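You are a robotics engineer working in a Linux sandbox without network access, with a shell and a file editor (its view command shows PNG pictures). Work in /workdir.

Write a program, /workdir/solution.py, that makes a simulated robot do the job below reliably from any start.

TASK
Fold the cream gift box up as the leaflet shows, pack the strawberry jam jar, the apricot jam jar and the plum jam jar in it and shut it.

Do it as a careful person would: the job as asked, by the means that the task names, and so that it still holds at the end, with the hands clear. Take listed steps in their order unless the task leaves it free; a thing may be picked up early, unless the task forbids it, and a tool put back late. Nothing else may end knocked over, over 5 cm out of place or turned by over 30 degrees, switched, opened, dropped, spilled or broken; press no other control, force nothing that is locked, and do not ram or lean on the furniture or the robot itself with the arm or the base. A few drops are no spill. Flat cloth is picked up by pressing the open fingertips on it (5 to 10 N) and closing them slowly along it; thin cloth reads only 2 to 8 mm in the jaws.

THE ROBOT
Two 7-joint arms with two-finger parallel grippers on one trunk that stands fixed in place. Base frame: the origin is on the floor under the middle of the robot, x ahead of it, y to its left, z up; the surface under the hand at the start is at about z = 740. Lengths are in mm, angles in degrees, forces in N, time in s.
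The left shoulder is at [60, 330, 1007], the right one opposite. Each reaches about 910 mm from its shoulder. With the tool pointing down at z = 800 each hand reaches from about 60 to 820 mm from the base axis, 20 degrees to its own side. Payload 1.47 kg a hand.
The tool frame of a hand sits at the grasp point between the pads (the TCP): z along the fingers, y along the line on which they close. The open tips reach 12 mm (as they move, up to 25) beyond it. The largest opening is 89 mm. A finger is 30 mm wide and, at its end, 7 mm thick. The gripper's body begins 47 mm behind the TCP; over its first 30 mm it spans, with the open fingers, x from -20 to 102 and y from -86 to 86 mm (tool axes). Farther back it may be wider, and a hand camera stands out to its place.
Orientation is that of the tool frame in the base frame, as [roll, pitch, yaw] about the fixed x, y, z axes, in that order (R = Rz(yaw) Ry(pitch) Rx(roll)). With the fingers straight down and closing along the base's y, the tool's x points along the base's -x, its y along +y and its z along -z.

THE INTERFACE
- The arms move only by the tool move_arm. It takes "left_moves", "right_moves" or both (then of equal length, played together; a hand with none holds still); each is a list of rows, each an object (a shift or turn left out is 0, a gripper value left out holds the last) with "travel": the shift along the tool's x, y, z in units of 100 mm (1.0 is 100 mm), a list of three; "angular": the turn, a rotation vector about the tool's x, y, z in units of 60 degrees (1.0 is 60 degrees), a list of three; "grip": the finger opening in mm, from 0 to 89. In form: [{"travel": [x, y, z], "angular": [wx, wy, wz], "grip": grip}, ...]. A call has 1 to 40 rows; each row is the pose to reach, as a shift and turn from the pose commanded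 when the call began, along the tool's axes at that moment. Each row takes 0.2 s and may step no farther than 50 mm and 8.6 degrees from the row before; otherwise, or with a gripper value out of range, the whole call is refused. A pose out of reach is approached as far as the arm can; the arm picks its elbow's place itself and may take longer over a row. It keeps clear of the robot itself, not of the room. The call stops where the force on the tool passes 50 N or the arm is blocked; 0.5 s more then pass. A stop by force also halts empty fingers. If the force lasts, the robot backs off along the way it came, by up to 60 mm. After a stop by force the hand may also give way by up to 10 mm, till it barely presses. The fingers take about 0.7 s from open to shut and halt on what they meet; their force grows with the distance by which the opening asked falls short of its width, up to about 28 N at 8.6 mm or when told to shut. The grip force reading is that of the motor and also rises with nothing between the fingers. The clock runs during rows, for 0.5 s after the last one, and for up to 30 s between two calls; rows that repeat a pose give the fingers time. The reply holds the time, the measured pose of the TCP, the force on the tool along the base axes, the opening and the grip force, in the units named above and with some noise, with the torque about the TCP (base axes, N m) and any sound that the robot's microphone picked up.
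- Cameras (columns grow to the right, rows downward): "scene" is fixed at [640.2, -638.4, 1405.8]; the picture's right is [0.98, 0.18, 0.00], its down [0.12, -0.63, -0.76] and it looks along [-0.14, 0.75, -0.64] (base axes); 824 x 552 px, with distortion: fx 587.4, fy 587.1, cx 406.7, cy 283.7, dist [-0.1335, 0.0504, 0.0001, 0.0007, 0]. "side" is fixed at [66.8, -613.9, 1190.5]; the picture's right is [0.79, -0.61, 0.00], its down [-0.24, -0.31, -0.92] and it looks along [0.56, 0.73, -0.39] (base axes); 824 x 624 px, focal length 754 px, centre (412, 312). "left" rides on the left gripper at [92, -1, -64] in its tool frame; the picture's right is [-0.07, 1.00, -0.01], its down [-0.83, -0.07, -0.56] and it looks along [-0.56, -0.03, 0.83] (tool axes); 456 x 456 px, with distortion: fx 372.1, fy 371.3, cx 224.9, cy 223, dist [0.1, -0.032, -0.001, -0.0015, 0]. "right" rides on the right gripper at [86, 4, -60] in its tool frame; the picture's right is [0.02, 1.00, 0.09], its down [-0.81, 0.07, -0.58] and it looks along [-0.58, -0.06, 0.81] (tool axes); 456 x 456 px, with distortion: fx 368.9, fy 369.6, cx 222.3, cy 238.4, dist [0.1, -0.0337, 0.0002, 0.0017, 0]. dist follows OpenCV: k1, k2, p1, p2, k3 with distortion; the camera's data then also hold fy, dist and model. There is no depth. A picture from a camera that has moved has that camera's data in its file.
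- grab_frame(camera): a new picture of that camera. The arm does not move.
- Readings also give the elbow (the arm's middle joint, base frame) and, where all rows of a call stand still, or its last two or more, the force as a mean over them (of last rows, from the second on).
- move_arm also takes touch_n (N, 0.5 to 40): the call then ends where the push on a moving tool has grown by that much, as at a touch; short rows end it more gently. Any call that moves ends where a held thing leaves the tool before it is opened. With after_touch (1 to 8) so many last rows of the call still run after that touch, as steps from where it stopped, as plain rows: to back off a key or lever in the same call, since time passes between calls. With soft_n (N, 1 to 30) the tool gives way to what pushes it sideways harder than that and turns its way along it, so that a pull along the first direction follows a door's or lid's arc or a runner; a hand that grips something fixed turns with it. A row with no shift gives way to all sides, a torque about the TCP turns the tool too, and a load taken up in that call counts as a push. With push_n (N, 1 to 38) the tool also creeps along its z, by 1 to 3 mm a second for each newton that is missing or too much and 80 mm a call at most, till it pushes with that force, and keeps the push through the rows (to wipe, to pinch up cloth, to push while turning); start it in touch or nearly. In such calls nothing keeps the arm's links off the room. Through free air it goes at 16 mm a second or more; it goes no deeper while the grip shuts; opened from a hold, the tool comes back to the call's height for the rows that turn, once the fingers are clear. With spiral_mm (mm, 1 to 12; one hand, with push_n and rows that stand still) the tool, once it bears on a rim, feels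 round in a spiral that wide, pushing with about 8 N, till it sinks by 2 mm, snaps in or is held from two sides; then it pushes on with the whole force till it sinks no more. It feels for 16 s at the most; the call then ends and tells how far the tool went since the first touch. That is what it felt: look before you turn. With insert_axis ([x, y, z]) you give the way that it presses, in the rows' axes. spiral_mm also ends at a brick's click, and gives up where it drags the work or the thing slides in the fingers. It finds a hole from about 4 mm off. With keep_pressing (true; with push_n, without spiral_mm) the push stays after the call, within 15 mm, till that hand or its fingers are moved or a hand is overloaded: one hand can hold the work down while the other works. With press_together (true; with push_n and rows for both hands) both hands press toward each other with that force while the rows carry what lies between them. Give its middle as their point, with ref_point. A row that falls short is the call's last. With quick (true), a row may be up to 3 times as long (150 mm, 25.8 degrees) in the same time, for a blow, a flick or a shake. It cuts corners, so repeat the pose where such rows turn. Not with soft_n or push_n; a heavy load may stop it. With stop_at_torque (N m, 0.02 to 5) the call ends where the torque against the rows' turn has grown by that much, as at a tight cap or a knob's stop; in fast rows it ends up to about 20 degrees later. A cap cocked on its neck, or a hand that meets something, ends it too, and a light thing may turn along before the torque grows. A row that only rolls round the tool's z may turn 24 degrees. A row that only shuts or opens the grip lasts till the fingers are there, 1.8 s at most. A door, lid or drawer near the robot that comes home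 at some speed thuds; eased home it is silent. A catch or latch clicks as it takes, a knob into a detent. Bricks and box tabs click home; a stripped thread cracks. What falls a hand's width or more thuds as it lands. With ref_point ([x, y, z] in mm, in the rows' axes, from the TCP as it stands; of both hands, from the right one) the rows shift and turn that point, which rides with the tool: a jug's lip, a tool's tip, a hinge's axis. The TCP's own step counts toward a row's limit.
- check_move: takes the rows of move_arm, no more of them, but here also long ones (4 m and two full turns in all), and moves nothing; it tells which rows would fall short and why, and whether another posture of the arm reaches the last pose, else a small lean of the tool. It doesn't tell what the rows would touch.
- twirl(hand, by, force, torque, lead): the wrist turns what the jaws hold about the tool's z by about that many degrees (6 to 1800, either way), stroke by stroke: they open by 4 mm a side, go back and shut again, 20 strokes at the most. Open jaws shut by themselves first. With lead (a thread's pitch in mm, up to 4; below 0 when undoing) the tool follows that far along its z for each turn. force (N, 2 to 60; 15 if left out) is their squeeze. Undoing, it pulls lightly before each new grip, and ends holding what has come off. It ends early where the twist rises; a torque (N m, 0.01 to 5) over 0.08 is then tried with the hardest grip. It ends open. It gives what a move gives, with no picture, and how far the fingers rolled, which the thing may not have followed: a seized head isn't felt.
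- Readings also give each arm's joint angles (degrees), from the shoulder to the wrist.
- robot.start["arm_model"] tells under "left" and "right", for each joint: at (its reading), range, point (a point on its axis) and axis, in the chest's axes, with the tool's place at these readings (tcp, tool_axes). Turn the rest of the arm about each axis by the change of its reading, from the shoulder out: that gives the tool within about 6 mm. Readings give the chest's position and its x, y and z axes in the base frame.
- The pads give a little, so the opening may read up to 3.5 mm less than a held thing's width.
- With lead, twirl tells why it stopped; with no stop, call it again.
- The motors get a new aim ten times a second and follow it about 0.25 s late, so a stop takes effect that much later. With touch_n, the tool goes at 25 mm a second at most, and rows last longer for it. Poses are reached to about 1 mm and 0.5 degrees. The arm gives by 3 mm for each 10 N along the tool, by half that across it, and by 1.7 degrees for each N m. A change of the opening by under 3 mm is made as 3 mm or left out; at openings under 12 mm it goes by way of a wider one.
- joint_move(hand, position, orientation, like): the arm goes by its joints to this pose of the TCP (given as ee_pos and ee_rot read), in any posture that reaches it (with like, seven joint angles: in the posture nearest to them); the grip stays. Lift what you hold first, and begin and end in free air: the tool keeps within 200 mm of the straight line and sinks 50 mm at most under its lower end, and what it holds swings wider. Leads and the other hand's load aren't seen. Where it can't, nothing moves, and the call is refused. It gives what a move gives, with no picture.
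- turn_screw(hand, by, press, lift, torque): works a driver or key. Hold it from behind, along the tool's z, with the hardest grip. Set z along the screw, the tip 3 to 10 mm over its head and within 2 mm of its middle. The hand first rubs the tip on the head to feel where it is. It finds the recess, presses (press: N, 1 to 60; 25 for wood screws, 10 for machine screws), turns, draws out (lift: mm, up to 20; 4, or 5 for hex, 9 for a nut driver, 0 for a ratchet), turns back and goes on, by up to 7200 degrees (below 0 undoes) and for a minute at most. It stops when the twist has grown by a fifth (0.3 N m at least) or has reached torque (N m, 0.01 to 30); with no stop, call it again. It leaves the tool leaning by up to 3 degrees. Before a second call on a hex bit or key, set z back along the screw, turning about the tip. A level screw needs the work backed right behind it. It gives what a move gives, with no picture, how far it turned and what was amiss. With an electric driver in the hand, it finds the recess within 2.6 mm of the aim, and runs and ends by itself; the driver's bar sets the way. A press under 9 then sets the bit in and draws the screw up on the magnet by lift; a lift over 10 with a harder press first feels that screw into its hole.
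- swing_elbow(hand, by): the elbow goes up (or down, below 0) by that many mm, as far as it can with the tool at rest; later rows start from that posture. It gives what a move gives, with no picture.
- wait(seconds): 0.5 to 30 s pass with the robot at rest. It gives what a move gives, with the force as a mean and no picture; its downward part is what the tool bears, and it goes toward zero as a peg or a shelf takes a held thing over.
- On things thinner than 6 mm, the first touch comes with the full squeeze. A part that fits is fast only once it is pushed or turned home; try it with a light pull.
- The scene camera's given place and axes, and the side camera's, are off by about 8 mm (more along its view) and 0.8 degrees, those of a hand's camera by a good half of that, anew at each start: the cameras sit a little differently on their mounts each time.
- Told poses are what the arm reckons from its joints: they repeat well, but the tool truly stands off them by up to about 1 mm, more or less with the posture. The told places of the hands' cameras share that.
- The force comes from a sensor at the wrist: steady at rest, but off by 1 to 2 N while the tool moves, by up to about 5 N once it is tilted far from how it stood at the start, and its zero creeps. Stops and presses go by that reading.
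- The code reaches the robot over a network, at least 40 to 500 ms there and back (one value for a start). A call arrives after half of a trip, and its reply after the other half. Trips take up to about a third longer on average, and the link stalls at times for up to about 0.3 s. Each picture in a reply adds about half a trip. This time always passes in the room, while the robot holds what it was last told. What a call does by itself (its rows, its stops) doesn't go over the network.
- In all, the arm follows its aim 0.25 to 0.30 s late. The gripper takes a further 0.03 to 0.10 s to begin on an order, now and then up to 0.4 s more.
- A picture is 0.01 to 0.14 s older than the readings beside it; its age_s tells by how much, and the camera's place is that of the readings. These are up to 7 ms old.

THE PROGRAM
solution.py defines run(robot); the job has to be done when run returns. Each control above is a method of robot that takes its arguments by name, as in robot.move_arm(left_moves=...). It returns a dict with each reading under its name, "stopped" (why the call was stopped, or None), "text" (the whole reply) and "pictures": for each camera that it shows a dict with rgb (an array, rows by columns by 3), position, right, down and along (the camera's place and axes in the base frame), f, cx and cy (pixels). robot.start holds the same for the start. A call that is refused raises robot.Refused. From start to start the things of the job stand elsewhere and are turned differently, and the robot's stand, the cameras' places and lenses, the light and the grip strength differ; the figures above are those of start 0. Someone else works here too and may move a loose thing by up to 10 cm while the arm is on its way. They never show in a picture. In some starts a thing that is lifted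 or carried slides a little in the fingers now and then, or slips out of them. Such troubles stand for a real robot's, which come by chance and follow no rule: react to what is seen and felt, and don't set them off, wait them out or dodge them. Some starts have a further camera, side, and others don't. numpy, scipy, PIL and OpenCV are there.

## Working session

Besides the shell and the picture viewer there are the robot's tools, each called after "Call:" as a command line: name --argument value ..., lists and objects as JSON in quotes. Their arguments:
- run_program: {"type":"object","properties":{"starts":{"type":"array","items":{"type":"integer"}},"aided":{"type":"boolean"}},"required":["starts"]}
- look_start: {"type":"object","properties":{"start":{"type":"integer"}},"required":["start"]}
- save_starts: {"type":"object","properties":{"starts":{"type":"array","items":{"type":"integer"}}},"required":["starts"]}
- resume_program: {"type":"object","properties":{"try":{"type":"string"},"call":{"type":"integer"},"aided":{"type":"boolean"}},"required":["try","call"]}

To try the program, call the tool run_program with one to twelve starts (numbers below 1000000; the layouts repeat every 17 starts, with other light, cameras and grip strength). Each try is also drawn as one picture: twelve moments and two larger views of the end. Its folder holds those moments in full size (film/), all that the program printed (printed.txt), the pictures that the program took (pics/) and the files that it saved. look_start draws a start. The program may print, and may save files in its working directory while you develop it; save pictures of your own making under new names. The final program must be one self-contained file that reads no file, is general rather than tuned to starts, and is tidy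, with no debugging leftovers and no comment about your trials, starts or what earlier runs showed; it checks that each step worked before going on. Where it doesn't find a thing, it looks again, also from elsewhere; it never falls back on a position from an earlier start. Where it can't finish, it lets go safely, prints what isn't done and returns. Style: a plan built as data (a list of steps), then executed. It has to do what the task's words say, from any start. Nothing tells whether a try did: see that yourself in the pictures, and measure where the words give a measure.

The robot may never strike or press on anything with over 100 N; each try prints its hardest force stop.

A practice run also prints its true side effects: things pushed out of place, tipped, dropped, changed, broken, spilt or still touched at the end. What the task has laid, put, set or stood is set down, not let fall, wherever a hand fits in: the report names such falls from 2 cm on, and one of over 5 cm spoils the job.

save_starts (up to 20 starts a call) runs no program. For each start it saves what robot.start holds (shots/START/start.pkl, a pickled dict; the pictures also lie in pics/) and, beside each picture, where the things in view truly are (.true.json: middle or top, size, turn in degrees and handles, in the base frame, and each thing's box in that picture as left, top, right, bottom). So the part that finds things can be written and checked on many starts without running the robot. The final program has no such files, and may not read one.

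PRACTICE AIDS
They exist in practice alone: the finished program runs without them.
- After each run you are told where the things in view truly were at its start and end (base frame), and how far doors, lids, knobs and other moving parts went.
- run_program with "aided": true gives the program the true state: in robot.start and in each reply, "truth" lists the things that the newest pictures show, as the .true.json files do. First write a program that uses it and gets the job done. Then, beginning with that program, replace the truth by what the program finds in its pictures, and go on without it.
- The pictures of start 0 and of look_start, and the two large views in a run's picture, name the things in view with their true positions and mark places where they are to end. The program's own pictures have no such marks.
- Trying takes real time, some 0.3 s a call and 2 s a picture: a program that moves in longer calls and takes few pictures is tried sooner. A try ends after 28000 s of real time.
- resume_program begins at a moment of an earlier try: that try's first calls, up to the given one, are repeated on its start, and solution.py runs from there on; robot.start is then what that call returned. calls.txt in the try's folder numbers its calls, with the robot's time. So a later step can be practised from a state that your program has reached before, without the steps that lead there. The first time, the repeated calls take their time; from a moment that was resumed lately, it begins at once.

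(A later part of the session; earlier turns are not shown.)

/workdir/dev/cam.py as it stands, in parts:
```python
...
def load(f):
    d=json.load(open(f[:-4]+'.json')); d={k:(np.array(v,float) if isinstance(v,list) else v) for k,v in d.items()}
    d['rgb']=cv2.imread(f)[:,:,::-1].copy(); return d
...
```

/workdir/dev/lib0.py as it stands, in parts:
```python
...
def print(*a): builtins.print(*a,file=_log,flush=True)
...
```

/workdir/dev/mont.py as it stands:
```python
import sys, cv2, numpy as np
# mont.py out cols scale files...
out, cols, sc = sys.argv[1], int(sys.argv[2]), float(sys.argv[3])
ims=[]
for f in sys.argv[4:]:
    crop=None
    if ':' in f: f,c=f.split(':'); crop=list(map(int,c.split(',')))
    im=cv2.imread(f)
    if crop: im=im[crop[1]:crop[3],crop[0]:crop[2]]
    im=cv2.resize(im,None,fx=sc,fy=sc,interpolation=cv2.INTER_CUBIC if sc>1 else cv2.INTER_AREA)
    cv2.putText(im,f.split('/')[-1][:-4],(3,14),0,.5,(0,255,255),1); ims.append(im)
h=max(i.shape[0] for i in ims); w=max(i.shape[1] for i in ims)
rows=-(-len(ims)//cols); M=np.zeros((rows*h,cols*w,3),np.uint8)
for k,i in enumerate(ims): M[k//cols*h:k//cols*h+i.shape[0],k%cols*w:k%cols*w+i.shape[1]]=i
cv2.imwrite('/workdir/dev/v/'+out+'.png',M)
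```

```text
truly, at the end (base frame, mm): cream gift box middle [574.0, -215.0, 740.0], turned -130.0 degrees; strawberry jam jar middle [760.0, -7.0, 757.0], turned 33.0 degrees; cream gift box inside top [577.0, -217.0, 741.0], turned -130.0 degrees; apricot jam jar middle [723.0, 61.0, 757.0], turned -89.0 degrees; plum jam jar middle [851.0, 70.0, 757.0], turned -149.0 degrees; mixer handle middle [320.0, -456.0, 754.0], turned -40.0 degrees; cream gift box right inner wall middle [455.0, -358.0, 740.0], turned to 0.0 degrees (shut 90.0, open 0.0); cream gift box right front ear middle [436.0, -249.0, 740.0], turned to -0.0 degrees (shut 90.0, open 0.0); cream gift box right wall top middle [475.0, -334.0, 740.0], turned to 0.0 degrees (shut 90.0, open 0.0); cream gift box right outer wall middle [496.0, -309.0, 740.0], turned to 0.1 degrees (shut 90.0, open 0.0); cartridge middle [497.0, -499.0, 777.0], turned -140.0 degrees; new cartridge middle [453.0, -544.0, 777.0], turned -158.0 degrees; cream gift box right back ear middle [565.0, -357.0, 740.0], turned to -0.0 degrees (shut 90.0, open 0.0); cream gift box front wall middle [508.0, -160.0, 740.0], turned to 0.0 degrees (shut 90.0, open 0.0); cream gift box back wall middle [640.0, -269.0, 740.0], turned to -0.0 degrees (shut 90.0, open 0.0)
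truly, parts that move: cream gift box right front ear turns from 90 (shut) to 0 (open) degrees: -0 at the start, -0 to -0 on the way, -0 at the end; cream gift box right outer wall turns from 90 (shut) to 0 (open) degrees: 0.1 at the start, 0.1 to 0.1 on the way, 0.1 at the end; cream gift box right wall top turns from 90 (shut) to 0 (open) degrees: 0 at the start, 0 to 0 on the way, 0 at the end; cream gift box right inner wall turns from 90 (shut) to 0 (open) degrees: 0 at the start, 0 to 0 on the way, 0 at the end; cream gift box front wall turns from 90 (shut) to 0 (open) degrees: 0 at the start, 0 to 0 on the way, 0 at the end; cream gift box left front ear turns from 90 (shut) to 0 (open) degrees: 0 at the start, 0 to 0 on the way, 0 at the end; cream gift box right back ear turns from 90 (shut) to 0 (open) degrees: -0 at the start, -0 to -0 on the way, -0 at the end; cream gift box back wall turns from 90 (shut) to 0 (open) degrees: -0 at the start, -0 to -0 on the way, -0 at the end

start 12: the program ran to its end; ended at 19 s after 14 calls; force stops 0; side effects: none; picture: runs/046_start12/film.png
truly, at the start (base frame, mm): cream gift box middle [526.0, 30.0, 741.0], turned -177.0 degrees; strawberry jam jar middle [663.0, 321.0, 758.0], turned 140.0 degrees; cream gift box inside top [526.0, 26.0, 742.0], turned -177.0 degrees; apricot jam jar middle [402.0, 418.0, 758.0], turned -166.0 degrees; plum jam jar middle [537.0, 278.0, 758.0], turned 30.0 degrees; cream gift box right back ear middle [416.0, -60.0, 741.0], turned to 0.0 degrees (shut 90.0, open 0.0); cream gift box back wall middle [531.0, -56.0, 741.0], turned to -0.0 degrees (shut 90.0, open 0.0); cream gift box right lid wing middle [432.0, -146.0, 741.0], turned to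 0.0 degrees (shut 90.0, open 0.0); cream gift box right outer wall middle [404.0, 23.0, 741.0], turned to -0.0 degrees (shut 90.0, open 0.0); cream gift box lid middle [535.0, -139.0, 741.0], turned to -0.0 degrees (shut 90.0, open 0.0); cream gift box right wall top middle [371.0, 21.0, 741.0], turned to -0.0 degrees (shut 90.0, open 0.0); cream gift box right inner wall middle [340.0, 20.0, 741.0], turned to -0.0 degrees (shut 90.0, open 0.0); cream gift box tuck flap middle [540.0, -219.0, 741.0], turned to -0.0 degrees (shut 90.0, open 0.0); cream gift box right front ear middle [407.0, 108.0, 741.0], turned to -0.0 degrees (shut 90.0, open 0.0); cream gift box left back ear middle [645.0, -48.0, 741.0], turned to 0.0 degrees (shut 90.0, open 0.0); cream gift box front wall middle [521.0, 115.0, 741.0], turned to 0.0 degrees (shut 90.0, open 0.0)
truly, at the end (base frame, mm): cream gift box middle [526.0, 30.0, 741.0], turned -177.0 degrees; strawberry jam jar middle [663.0, 321.0, 758.0], turned 140.0 degrees; cream gift box inside top [526.0, 26.0, 742.0], turned -177.0 degrees; apricot jam jar middle [402.0, 418.0, 758.0], turned -166.0 degrees; plum jam jar middle [537.0, 278.0, 758.0], turned 30.0 degrees; mixer handle middle [387.0, -376.0, 757.0], turned -30.0 degrees; thrust ring middle [517.0, -352.0, 744.0], turned -37.0 degrees; new cartridge middle [558.0, -302.0, 778.0], turned -134.0 degrees; cream gift box right lid wing middle [432.0, -146.0, 741.0], turned to 0.0 degrees (shut 90.0, open 0.0); cream gift box right front ear middle [407.0, 108.0, 741.0], turned to -0.0 degrees (shut 90.0, open 0.0); cream gift box tuck flap middle [540.0, -219.0, 741.0], turned to -0.0 degrees (shut 90.0, open 0.0); cream gift box lid middle [535.0, -139.0, 741.0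], turned to -0.0 degrees (shut 90.0, open 0.0); cream gift box right back ear middle [416.0, -60.0, 741.0], turned to 0.0 degrees (shut 90.0, open 0.0); cream gift box front wall middle [521.0, 115.0, 741.0], turned to 0.0 degrees (shut 90.0, open 0.0); cream gift box right inner wall middle [340.0, 20.0, 741.0], turned to -0.0 degrees (shut 90.0, open 0.0); cream gift box right wall top middle [371.0, 21.0, 741.0], turned to -0.0 degrees (shut 90.0, open 0.0)
truly, parts that move: cream gift box right back ear turns from 90 (shut) to 0 (open) degrees: 0 at the start, 0 to 0 on the way, 0 at the end; cream gift box back wall turns from 90 (shut) to 0 (open) degrees: -0 at the start, -0 to -0 on the way, -0 at the end; cream gift box right lid wing turns from 90 (shut) to 0 (open) degrees: 0 at the start, 0 to 0 on the way, 0 at the end; cream gift box right outer wall turns from 90 (shut) to 0 (open) degrees: -0 at the start, -0 to -0 on the way, -0 at the end; cream gift box lid turns from 90 (shut) to 0 (open) degrees: -0 at the start, -0 to -0 on the way, -0 at the end; cream gift box right wall top turns from 90 (shut) to 0 (open) degrees: -0 at the start, -0 to -0 on the way, -0 at the end; cream gift box right inner wall turns from 90 (shut) to 0 (open) degrees: -0 at the start, -0 to -0 on the way, -0 at the end; cream gift box tuck flap turns from 90 (shut) to 0 (open) degrees: -0 at the start, -0 to -0 on the way, -0 at the end

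start 13: the program crashed; ended at 4 s after 1 calls; force stops 0; side effects: none; picture: runs/046_start13/film.png
truly, at the start (base frame, mm): cream gift box middle [326.0, -33.0, 750.0], turned -102.0 degrees; strawberry jam jar middle [362.0, 363.0, 768.0], turned -145.0 degrees; cream gift box inside top [330.0, -33.0, 752.0], turned -102.0 degrees; apricot jam jar middle [420.0, 300.0, 768.0], turned 34.0 degrees; plum jam jar middle [537.0, 166.0, 768.0], turned -91.0 degrees; cream gift box lid middle [491.0, -69.0, 750.0], turned to -0.0 degrees (shut 90.0, open 0.0); cream gift box back wall middle [410.0, -51.0, 750.0], turned to -0.0 degrees (shut 90.0, open 0.0); cream gift box right lid wing middle [470.0, -170.0, 750.0], turned to 0.0 degrees (shut 90.0, open 0.0); cream gift box right back ear middle [383.0, -163.0, 750.0], turned to 0.0 degrees (shut 90.0, open 0.0); cream gift box tuck flap middle [570.0, -87.0, 750.0], turned to -0.0 degrees (shut 90.0, open 0.0); cream gift box left lid wing middle [515.0, 31.0, 750.0], turned to 0.0 degrees (shut 90.0, open 0.0); cream gift box left back ear middle [433.0, 61.0, 750.0], turned to 0.0 degrees (shut 90.0, open 0.0); cream gift box right outer wall middle [300.0, -152.0, 750.0], turned to -0.0 degrees (shut 90.0, open 0.0); cream gift box right wall top middle [293.0, -184.0, 750.0], turned to 0.0 degrees (shut 90.0, open 0.0); cream gift box left outer wall middle [353.0, 87.0, 750.0], turned to -0.0 degrees (shut 90.0, open 0.0); cream gift box right inner wall middle [286.0, -215.0, 750.0], turned to 0.0 degrees (shut 90.0, open 0.0)
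truly, at the end (base frame, mm): cream gift box middle [326.0, -33.0, 750.0], turned -102.0 degrees; strawberry jam jar middle [362.0, 363.0, 768.0], turned -145.0 degrees; cream gift box inside top [330.0, -33.0, 752.0], turned -102.0 degrees; apricot jam jar middle [420.0, 300.0, 768.0], turned 34.0 degrees; plum jam jar middle [537.0, 166.0, 768.0], turned -91.0 degrees; cream gift box right back ear middle [383.0, -163.0, 750.0], turned to 0.0 degrees (shut 90.0, open 0.0); cream gift box right outer wall middle [300.0, -152.0, 750.0], turned to -0.0 degrees (shut 90.0, open 0.0); cream gift box right wall top middle [293.0, -184.0, 750.0], turned to 0.0 degrees (shut 90.0, open 0.0); cream gift box right lid wing middle [470.0, -170.0, 750.0], turned to 0.0 degrees (shut 90.0, open 0.0); cream gift box right inner wall middle [286.0, -215.0, 750.0], turned to 0.0 degrees (shut 90.0, open 0.0); cream gift box back wall middle [410.0, -51.0, 750.0], turned to -0.0 degrees (shut 90.0, open 0.0); cream gift box lid middle [491.0, -69.0, 750.0], turned to -0.0 degrees (shut 90.0, open 0.0); cream gift box left inner wall middle [366.0, 150.0, 750.0], turned to 0.0 degrees (shut 90.0, open 0.0); new cartridge middle [456.0, -343.0, 787.0], turned -60.0 degrees; cream gift box right front ear middle [219.0, -126.0, 750.0], turned to -0.0 degrees (shut 90.0, open 0.0); cream gift box left wall top middle [360.0, 119.0, 750.0], turned to 0.0 degrees (shut 90.0, open 0.0)
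truly, parts that move: cream gift box lid turns from 90 (shut) to 0 (open) degrees: -0 at the start, -0 to -0 on the way, -0 at the end; cream gift box back wall turns from 90 (shut) to 0 (open) degrees: -0 at the start, -0 to -0 on the way, -0 at the end; cream gift box right lid wing turns from 90 (shut) to 0 (open) degrees: 0 at the start, 0 to 0 on the way, 0 at the end; cream gift box right back ear turns from 90 (shut) to 0 (open) degrees: 0 at the start, 0 to 0 on the way, 0 at the end; cream gift box tuck flap turns from 90 (shut) to 0 (open) degrees: -0 at the start, -0 to -0 on the way, -0 at the end; cream gift box left lid wing turns from 90 (shut) to 0 (open) degrees: 0 at the start, 0 to 0 on the way, 0 at the end; cream gift box left back ear turns from 90 (shut) to 0 (open) degrees: 0 at the start, 0 to 0 on the way, 0 at the end; cream gift box right outer wall turns from 90 (shut) to 0 (open) degrees: -0 at the start, -0 to -0 on the way, -0 at the end
Traceback (most recent call last):
  File "solution.py", line 234, in run
    rig.travel({h:Pose(vec(x,-SIGN[h]*y,1060),down(az*SIGN[h]),89) for h in HANDS})
    ~~~~~~~~~~^^^^^^^^^^^^^^^^^^^^^^^^^^^^^^^^^^^^^^^^^^^^^^^^^^^^^^^^^^^^^^^^^^^^^
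  File "solution.py", line 191, in travel
    raise Setback(stopped or f"the {hand} hand did not get to its place")
<run_path>.Setback: stopped in row 15 (left hand): the arm was blocked (forearm on something outside); the commanded pose is now the measured one

start 14: the program crashed; ended at 4 s after 1 calls; force stops 0; side effects: none; picture: runs/046_start14/film.png
truly, at the start (base frame, mm): cream gift box middle [606.0, -123.0, 739.0], turned -99.0 degrees; strawberry jam jar middle [602.0, 316.0, 755.0], turned -27.0 degrees; cream gift box inside top [609.0, -124.0, 740.0], turned -99.0 degrees; apricot jam jar middle [742.0, 116.0, 755.0], turned 26.0 degrees; plum jam jar middle [545.0, 191.0, 755.0], turned 169.0 degrees; cream gift box back wall middle [690.0, -137.0, 739.0], turned to -0.0 degrees (shut 90.0, open 0.0); cream gift box right outer wall middle [586.0, -244.0, 739.0], turned to 0.2 degrees (shut 90.0, open 0.0); cream gift box right back ear middle [670.0, -250.0, 739.0], turned to -0.0 degrees (shut 90.0, open 0.0); cream gift box right wall top middle [580.0, -276.0, 739.0], turned to 0.0 degrees (shut 90.0, open 0.0); cream gift box front wall middle [521.0, -109.0, 739.0], turned to 0.0 degrees (shut 90.0, open 0.0); cream gift box right front ear middle [504.0, -223.0, 739.0], turned to -0.0 degrees (shut 90.0, open 0.0); cream gift box right inner wall middle [575.0, -307.0, 739.0], turned to 0.0 degrees (shut 90.0, open 0.0); cream gift box lid middle [773.0, -150.0, 739.0], turned to 0.0 degrees (shut 90.0, open 0.0); cream gift box right lid wing middle [757.0, -252.0, 739.0], turned to 0.0 degrees (shut 90.0, open 0.0); cream gift box left back ear middle [707.0, -23.0, 739.0], turned to 0.0 degrees (shut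 90.0, open 0.0); cream gift box left outer wall middle [625.0, -2.0, 739.0], turned to -0.0 degrees (shut 90.0, open 0.0)
truly, at the end (base frame, mm): cream gift box middle [606.0, -123.0, 739.0], turned -99.0 degrees; strawberry jam jar middle [602.0, 316.0, 755.0], turned -27.0 degrees; cream gift box inside top [609.0, -124.0, 740.0], turned -99.0 degrees; apricot jam jar middle [742.0, 116.0, 755.0], turned 26.0 degrees; plum jam jar middle [545.0, 191.0, 755.0], turned 169.0 degrees; cream gift box right front ear middle [504.0, -223.0, 739.0], turned to -0.0 degrees (shut 90.0, open 0.0); cream gift box front wall middle [521.0, -109.0, 739.0], turned to 0.0 degrees (shut 90.0, open 0.0); mixer handle middle [483.0, -421.0, 754.0], turned -6.0 degrees; cream gift box right outer wall middle [586.0, -244.0, 739.0], turned to 0.2 degrees (shut 90.0, open 0.0); cream gift box right wall top middle [580.0, -276.0, 739.0], turned to 0.0 degrees (shut 90.0, open 0.0); cream gift box right inner wall middle [575.0, -307.0, 739.0], turned to 0.0 degrees (shut 90.0, open 0.0); cream gift box left front ear middle [541.0, 4.0, 739.0], turned to 0.0 degrees (shut 90.0, open 0.0); cream gift box right back ear middle [670.0, -250.0, 739.0], turned to -0.0 degrees (shut 90.0, open 0.0); cream gift box left outer wall middle [625.0, -2.0, 739.0], turned to -0.0 degrees (shut 90.0, open 0.0); cream gift box back wall middle [690.0, -137.0, 739.0], turned to -0.0 degrees (shut 90.0, open 0.0); thrust ring middle [625.0, -411.0, 742.0], turned -130.0 degrees
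truly, parts that move: cream gift box back wall turns from 90 (shut) to 0 (open) degrees: -0 at the start, -0 to -0 on the way, -0 at the end; cream gift box right outer wall turns from 90 (shut) to 0 (open) degrees: 0.2 at the start, 0.2 to 0.2 on the way, 0.2 at the end; cream gift box right back ear turns from 90 (shut) to 0 (open) degrees: -0 at the start, -0 to -0 on the way, -0 at the end; cream gift box right wall top turns from 90 (shut) to 0 (open) degrees: 0 at the start, 0 to 0 on the way, 0 at the end; cream gift box front wall turns from 90 (shut) to 0 (open) degrees: 0 at the start, 0 to 0 on the way, 0 at the end; cream gift box right front ear turns from 90 (shut) to 0 (open) degrees: -0 at the start, -0 to -0 on the way, -0 at the end; cream gift box right inner wall turns from 90 (shut) to 0 (open) degrees: 0 at the start, 0 to 0 on the way, 0 at the end; cream gift box lid turns from 90 (shut) to 0 (open) degrees: 0 at the start, 0 to 0 on the way, 0 at the end
Traceback (most recent call last):
  File "solution.py", line 234, in run
    rig.travel({h:Pose(vec(x,-SIGN[h]*y,1060),down(az*SIGN[h]),89) for h in HANDS})
    ~~~~~~~~~~^^^^^^^^^^^^^^^^^^^^^^^^^^^^^^^^^^^^^^^^^^^^^^^^^^^^^^^^^^^^^^^^^^^^^
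  File "solution.py", line 191, in travel
    raise Setback(stopped or f"the {hand} hand did not get to its place")
<run_path>.Setback: stopped in row 7 (left hand): the arm was blocked (forearm on something outside); the commanded pose is now the measured one

start 15: the program ran to its end; ended at 11 s after 14 calls; force stops 0; side effects: none; picture: runs/046_start15/film.png
truly, at the start (base frame, mm): cream gift box middle [621.0, -327.0, 749.0], turned -48.0 degrees; strawberry jam jar middle [742.0, -80.0, 768.0], turned -108.0 degrees; cream gift box inside top [624.0, -324.0, 751.0], turned -48.0 degrees; apricot jam jar middle [635.0, -74.0, 768.0], turned -92.0 degrees; plum jam jar middle [798.0, -28.0, 768.0], turned -14.0 degrees; cream gift box left front ear middle [481.0, -299.0, 749.0], turned to -0.0 degrees (shut 90.0, open 0.0); cream gift box left wall top middle [516.0, -212.0, 749.0], turned to 0.0 degrees (shut 90.0, open 0.0); cream gift box left outer wall middle [538.0, -236.0, 749.0], turned to -0.0 degrees (shut 90.0, open 0.0); cream gift box left inner wall middle [495.0, -189.0, 749.0], turned to 0.0 degrees (shut 90.0, open 0.0); cream gift box front wall middle [558.0, -384.0, 749.0], turned to 0.0 degrees (shut 90.0, open 0.0); mixer handle middle [287.0, -464.0, 766.0], turned -42.0 degrees; cream gift box left back ear middle [606.0, -185.0, 749.0], turned to 0.0 degrees (shut 90.0, open 0.0); new cartridge middle [419.0, -592.0, 787.0], turned -144.0 degrees; cream gift box right front ear middle [636.0, -469.0, 749.0], turned to -0.0 degrees (shut 90.0, open 0.0); cream gift box back wall middle [684.0, -269.0, 749.0], turned to -0.0 degrees (shut 90.0, open 0.0); cartridge middle [488.0, -605.0, 787.0],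 turned -138.0 degrees
truly, at the end (base frame, mm): cream gift box middle [621.0, -327.0, 749.0], turned -48.0 degrees; strawberry jam jar middle [742.0, -80.0, 768.0], turned -108.0 degrees; cream gift box inside top [624.0, -324.0, 751.0], turned -48.0 degrees; apricot jam jar middle [635.0, -74.0, 768.0], turned -92.0 degrees; plum jam jar middle [798.0, -28.0, 768.0], turned -14.0 degrees; mixer handle middle [287.0, -464.0, 766.0], turned -42.0 degrees; cream gift box left front ear middle [481.0, -299.0, 749.0], turned to -0.0 degrees (shut 90.0, open 0.0); cream gift box left inner wall middle [495.0, -189.0, 749.0], turned to 0.0 degrees (shut 90.0, open 0.0); cream gift box left wall top middle [516.0, -212.0, 749.0], turned to 0.0 degrees (shut 90.0, open 0.0); cream gift box left outer wall middle [538.0, -236.0, 749.0], turned to -0.0 degrees (shut 90.0, open 0.0); cream gift box front wall middle [558.0, -384.0, 749.0], turned to 0.0 degrees (shut 90.0, open 0.0); new cartridge middle [419.0, -592.0, 787.0], turned -144.0 degrees; thrust ring middle [309.0, -598.0, 753.0], turned -144.0 degrees; cartridge middle [488.0, -605.0, 787.0], turned -138.0 degrees; cream gift box left back ear middle [606.0, -185.0, 749.0], turned to 0.0 degrees (shut 90.0, open 0.0)
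truly, parts that move: cream gift box left front ear turns from 90 (shut) to 0 (open) degrees: -0 at the start, -0 to -0 on the way, -0 at the end; cream gift box left wall top turns from 90 (shut) to 0 (open) degrees: 0 at the start, 0 to 0 on the way, 0 at the end; cream gift box left outer wall turns from 90 (shut) to 0 (open) degrees: -0 at the start, -0 to -0 on the way, -0 at the end; cream gift box left inner wall turns from 90 (shut) to 0 (open) degrees: 0 at the start, 0 to 0 on the way, 0 at the end; cream gift box front wall turns from 90 (shut) to 0 (open) degrees: 0 at the start, 0 to 0 on the way, 0 at the end; cream gift box left back ear turns from 90 (shut) to 0 (open) degrees: 0 at the start, 0 to 0 on the way, 0 at the end; cream gift box right front ear turns from 90 (shut) to 0 (open) degrees: -0 at the start, -0 to -0 on the way, -0 at the end; cream gift box back wall turns from 90 (shut) to 0 (open) degrees: -0 at the start, -0 to -0 on the way, -0 at the end
```

```bash
cd /workdir; ls runs | tail -10
```

```text
046_start1
046_start10
046_start12
046_start13
046_start14
046_start15
046_start2
046_start3
046_start7
046_start8
```

```bash
cd /workdir; python3 dev/mont.py a 4 .75 $(for i in 2 7 13 14; do ls runs/046_start$i/film/* | head -1; done) $(for i in 2 7 13 14; do ls runs/046_start$i/film/* | tail -1; done); python3 - <<'E'
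import pickle,numpy as np
for i in (1,3,8,10,12,15):
    L=pickle.load(open(f'/workdir/runs/046_start{i}/shots.pkl','rb'))
    print(i,*[(np.round(r['left_joint angles'])[:4].astype(int).tolist(),np.round(r['left_elbow']).astype(int).tolist()) for c,r in L[0:8:2]])
for i in (2,7,13,14):
    s=pickle.load(open(f'shots/{i}/start.pkl','rb')); print(i,s['left_joint angles'],s['left_elbow'],{k:v['position'] for k,v in s['pictures'].items() if k in('scene','side')})
E
```

```text
Traceback (most recent call last):
  File "<stdin>", line 4, in <module>
KeyError: 'left_joint angles'
```

View /workdir/dev/v/a.png

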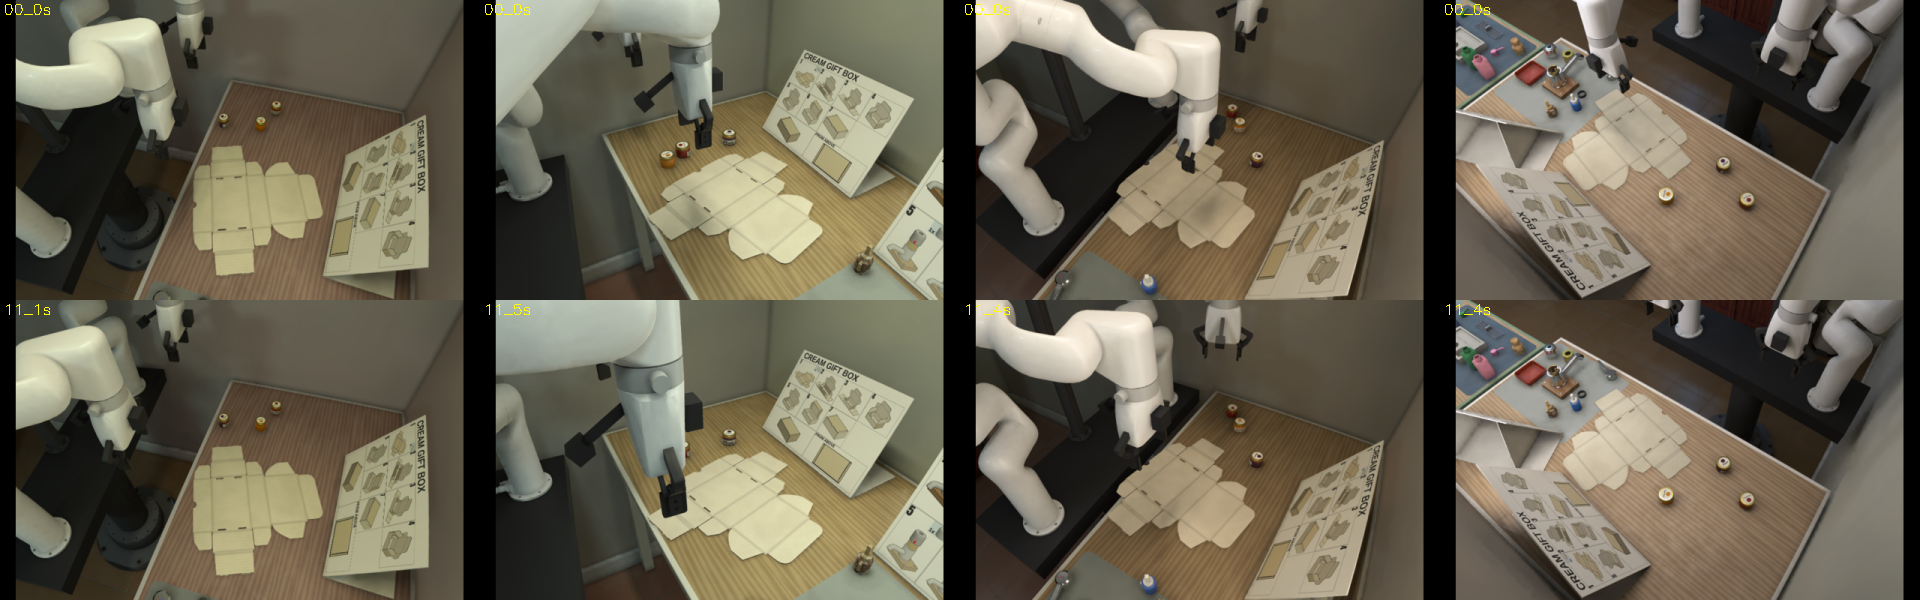

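```bash
cd /workdir; python3 - <<'E'
import pickle,numpy as np
L=pickle.load(open(f'/workdir/runs/046_start1/shots.pkl','rb')); print([k for k in L[0][1]])
for i in range(17):
    s=pickle.load(open(f'shots/{i}/start.pkl','rb')); print(i,np.round(s['left_joint angles'])[:5],np.round(s['left_elbow']),{k:v['position'].round().tolist() for k,v in s['pictures'].items() if k in('scene','side')})
E
ls runs/046_start2 runs/046_start1/pics | head -30; cat runs/046_start2/printed.txt | tail -3 | cut -c1-300
```

```text
['stopped', 'taken', 'truth']
0 [ 21. -22. -12. 126.  -5.] [   5.  363. 1298.] {'scene': [640.0, -638.0, 1406.0], 'side': [67.0, -614.0, 1190.0]}
1 [-15.  10.  27. 103.  -5.] [ 162.  333. 1287.] {'scene': [234.0, -716.0, 1385.0], 'side': [-523.0, -1725.0, 1692.0]}
2 [ 29. -18.  -7. 124.  -2.] [  25.  357. 1301.] {'scene': [681.0, -519.0, 1573.0], 'side': [220.0, -738.0, 1106.0]}
3 [-74. -18.  61. 120.  17.] [  85.  252. 1293.] {'scene': [761.0, -366.0, 1514.0], 'side': [178.0, -624.0, 1046.0]}
4 [-98. -27.  82. 115.  28.] [ 130.  212. 1271.] {'scene': [418.0, -525.0, 1407.0], 'side': [-145.0, -1259.0, 1310.0]}
5 [-45. -28.  21. 122.  10.] [   5.  249. 1288.] {'scene': [370.0, -545.0, 1471.0], 'side': [39.0, -1311.0, 1549.0]}
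6 [-74. -19.  58. 110.  16.] [  85.  253. 1293.] {'scene': [296.0, -696.0, 1792.0], 'side': [292.0, -681.0, 1176.0]}
7 [-50. -19.  28. 124.   9.] [  46.  274. 1299.] {'scene': [281.0, -529.0, 1340.0], 'side': [-116.0, -1248.0, 1290.0]}
8 [-65. -16.  52. 116.  13.] [  75.  266. 1297.] {'scene': [424.0, -638.0, 1485.0], 'side': [-45.0, -997.0, 1355.0]}
9 [-80. -28.  50. 113.  21.] [  80.  217. 1281.] {'scene': [201.0, -654.0, 1383.0], 'side': [-193.0, -1317.0, 1531.0]}
10 [ 38. -10. -11. 123.  -2.] [  67.  337. 1305.] {'scene': [140.0, -578.0, 1353.0], 'side': [-474.0, -155.0, 1218.0]}
11 [-70. -25.  55. 120.  21.] [  68.  223. 1285.] {'scene': [804.0, -472.0, 1621.0], 'side': [273.0, -836.0, 1050.0]}
12 [-66.  -7.  50. 109.   5.] [  96.  313. 1302.] {'scene': [242.0, -876.0, 1531.0], 'side': [722.0, -689.0, 1146.0]}
13 [-46. -35.  28. 130.  16.] [ -14.  219. 1273.] {'scene': [676.0, -505.0, 1487.0], 'side': [228.0, -749.0, 1070.0]}
14 [ 31. -23. -11. 124.  -4.] [   9.  373. 1297.] {'scene': [991.0, 382.0, 1636.0], 'side': [289.0, -748.0, 1126.0]}
15 [ 38.  -7.   4. 112.   0.] [  70.  318. 1304.] {'scene': [-102.0, -338.0, 1389.0], 'side': [-822.0, -865.0, 1228.0]}
16 [-11.  -2.   5. 117.   0.] [ 102.  333. 1302.] {'scene': [571.0, -568.0, 1490.0], 'side': [577.0, -1102.0, 1214.0]}
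runs/046_start1/pics:
000_left.json
000_left.png
000_right.json
000_right.png
000_scene.json
000_scene.png
000_side.json
000_side.png
002_left.json
002_left.png
003_right.json
003_right.png
006_left.json
006_left.png
007_right.json
007_right.png
009_left.json
009_left.png
010_right.json
010_right.png
013_left.json
013_left.png
014_right.json
014_right.png
015_scene.json
015_scene.png
016_side.json
016_side.png

  File "solution.py", line 191, in travel
    raise Setback(stopped or f"the {hand} hand did not get to its place")
<run_path>.Setback: stopped in row 4 (left hand): the arm was blocked; the commanded pose is now the measured one
```

```bash
cd /workdir; python3 dev/mont.py a 8 .5 $(for i in 1 3 10 15; do ls runs/046_start$i/pics/*[te].png | grep -v "scene\|side\|000_"; done)
```

```text
(no output)
```

View /workdir/dev/v/a.png

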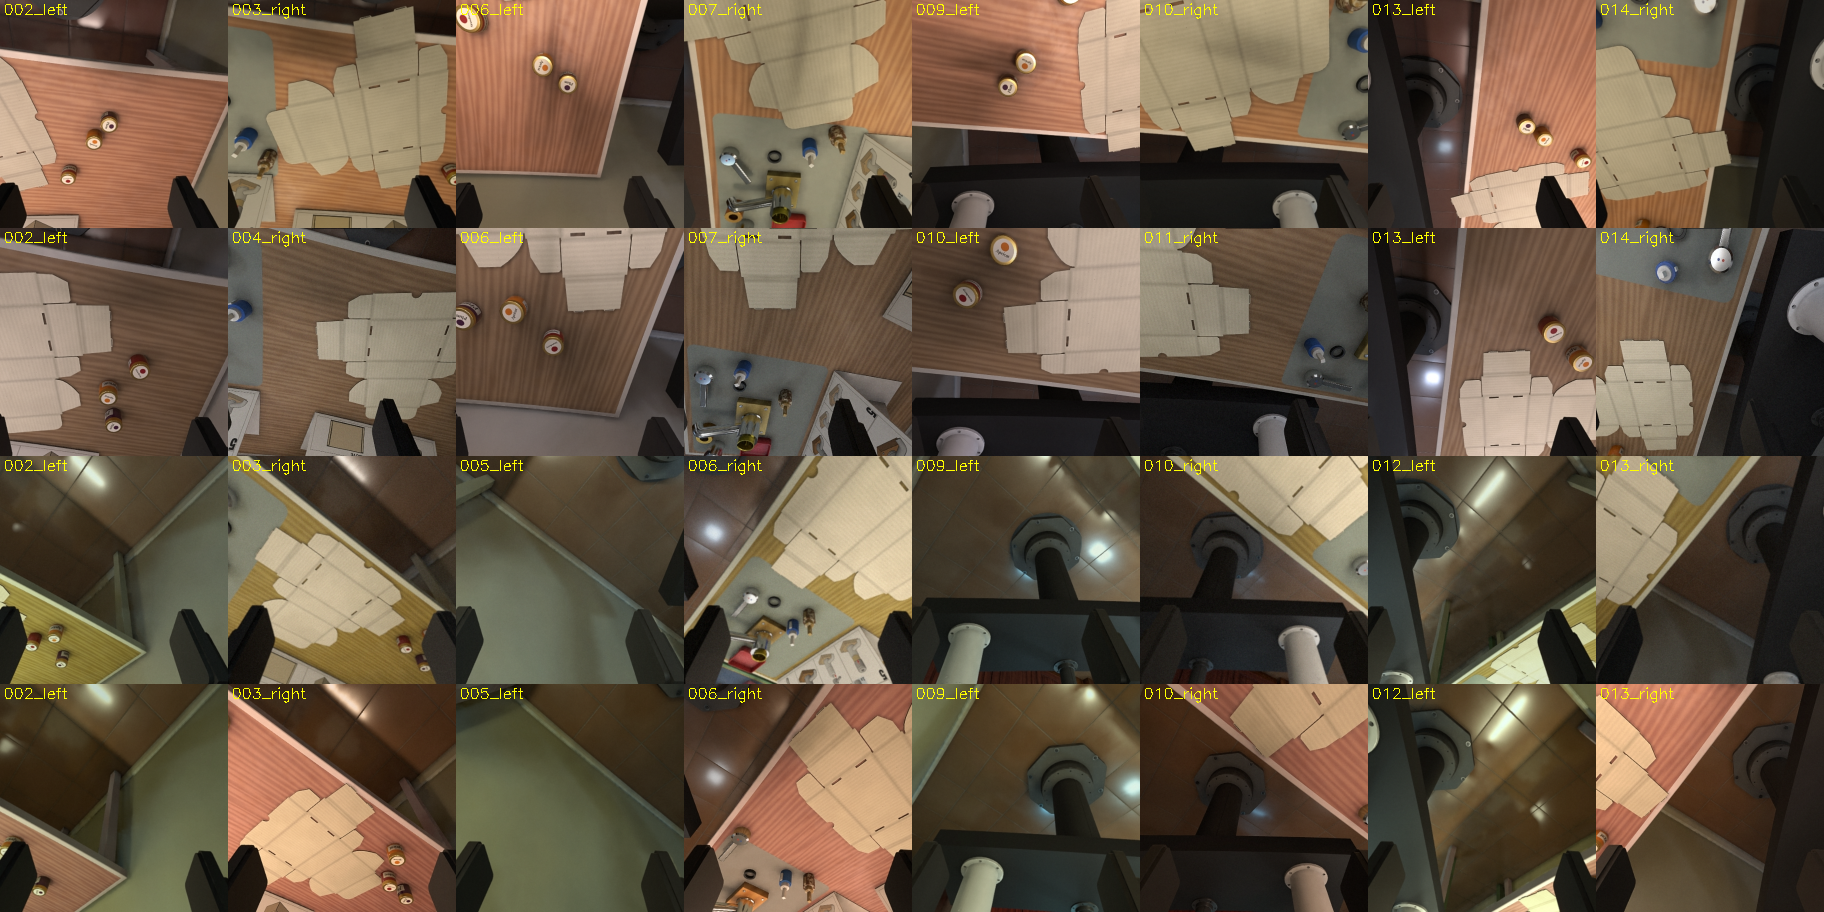

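```bash
cd /workdir; python3 - <<'E'
import numpy as np,glob
for f in sorted(glob.glob('runs/0[2-4]*/states.txt')):
    S=[eval(l) for l in open(f)]
    if len(S)<20: continue
    s=max(S,key=lambda s:s['left_elbow'][1]); t=max(S,key=lambda s:abs(s['left_joint angles'][2]))
    print(f[5:8],len(S),*[(s['time'],np.round(s['left_elbow']).astype(int).tolist(),np.round(s['left_joint angles']).astype(int).tolist(),np.round(s['left_ee_pos']).astype(int).tolist()) for s in (s,t)])
E
```

```text
020 49 (0.0, [5, 363, 1298], [21, -22, -12, 126, -5, 75, -169], [426, 288, 1039]) (69.8, [186, 317, 1276], [-6, 16, 30, 137, -1, 26, 112], [456, 128, 777])
023 20 (116.4, [162, 303, 1285], [3, 11, 24, 133, -7, 37, 121], [454, 123, 809]) (117.9, [197, 265, 1263], [17, 21, 25, 116, -13, 46, 139], [453, -7, 831])
024 80 (0.0, [5, 363, 1298], [21, -22, -12, 126, -5, 75, -169], [426, 288, 1039]) (7.0, [106, 302, 1300], [6, 0, 26, 118, 0, 62, 120], [455, 78, 959])
025 20 (169.5, [224, 245, 1240], [22, 29, 19, 117, -15, 36, 140], [454, -8, 763]) (169.5, [224, 245, 1240], [22, 29, 19, 117, -15, 36, 140], [454, -8, 763])
028 43 (119.2, [146, 301, 1290], [6, 8, 21, 133, -4, 39, 119], [454, 124, 829]) (120.7, [186, 265, 1269], [19, 19, 24, 114, -10, 49, 138], [451, -10, 852])
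029 91 (248.7, [150, 321, 1291], [2, 8, 6, 138, 66, 44, 142], [478, 157, 838]) (218.5, [187, 264, 1268], [19, 19, 23, 114, -10, 48, 141], [460, -10, 855])
031 45 (203.1, [155, 323, 1289], [0, 8, 9, 138, 66, 44, 141], [481, 159, 833]) (173.6, [192, 263, 1265], [19, 20, 23, 114, -11, 48, 141], [459, -8, 844])
032 31 (119.2, [203, 293, 1266], [8, 20, 18, 133, -13, 28, 124], [458, 122, 754]) (94.0, [203, 293, 1266], [8, 20, 18, 133, -13, 28, 124], [458, 122, 754])
033 77 (188.5, [167, 330, 1285], [-8, 11, 15, 134, 57, 49, 141], [478, 154, 836]) (237.2, [129, 287, 1293], [12, 6, 32, 131, -5, 44, -135], [386, 22, 853])
036 39 (346.4, [109, 304, 1299], [2, 1, 28, 136, -1, 43, -152], [431, 118, 858]) (345.0, [170, 283, 1279], [10, 14, 30, 120, -10, 47, -136], [446, 17, 859])
037 51 (392.2, [192, 324, 1274], [-5, 16, 18, 134, -52, 25, -88], [530, 230, 785]) (406.1, [149, 281, 1287], [8, 11, 42, 128, -39, 36, -103], [415, -38, 869])
038 36 (502.8, [206, 352, 1265], [-12, 20, 10, 121, 58, 66, 44], [520, 177, 865]) (463.5, [187, 253, 1265], [18, 21, 39, 116, -44, 42, -100], [418, -102, 868])
039 37 (505.0, [207, 352, 1265], [-12, 20, 10, 121, 58, 66, 44], [521, 176, 865]) (463.5, [187, 253, 1265], [18, 21, 39, 116, -44, 42, -100], [418, -102, 868])
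041 56 (433.1, [187, 325, 1276], [2, 15, 0, 127, 67, 63, -137], [502, 142, 865]) (406.4, [146, 278, 1287], [12, 11, 39, 128, -38, 36, -103], [414, -39, 868])
045 20 (450.5, [187, 325, 1276], [2, 15, 0, 127, 67, 63, -137], [502, 142, 865]) (457.7, [307, 265, 1160], [17, 49, -12, 73, 46, 96, 40], [567, 88, 845])
```

```bash
cd /workdir; python3 dev/mont.py a 3 2.2 runs/046_start1/pics/003_right.png:170,0,456,260 runs/046_start3/pics/010_left.png:170,60,456,320 runs/046_start15/pics/006_right.png:170,20,456,280 runs/046_start8/pics/*3_right.png:100,60,386,320  $(ls runs/046_start12/pics/*_right.png | sed -n 4p):0,0,286,260 runs/046_start10/pics/006_right.png:170,20,456,280 2>&1 | tail -1 ; python3 dev/mont.py a 3 2.2 runs/046_start1/pics/003_right.png:170,0,456,260 runs/046_start3/pics/010_left.png:170,60,456,320 runs/046_start15/pics/006_right.png:170,20,456,280
```

```text
TypeError: 'NoneType' object is not subscriptable
```

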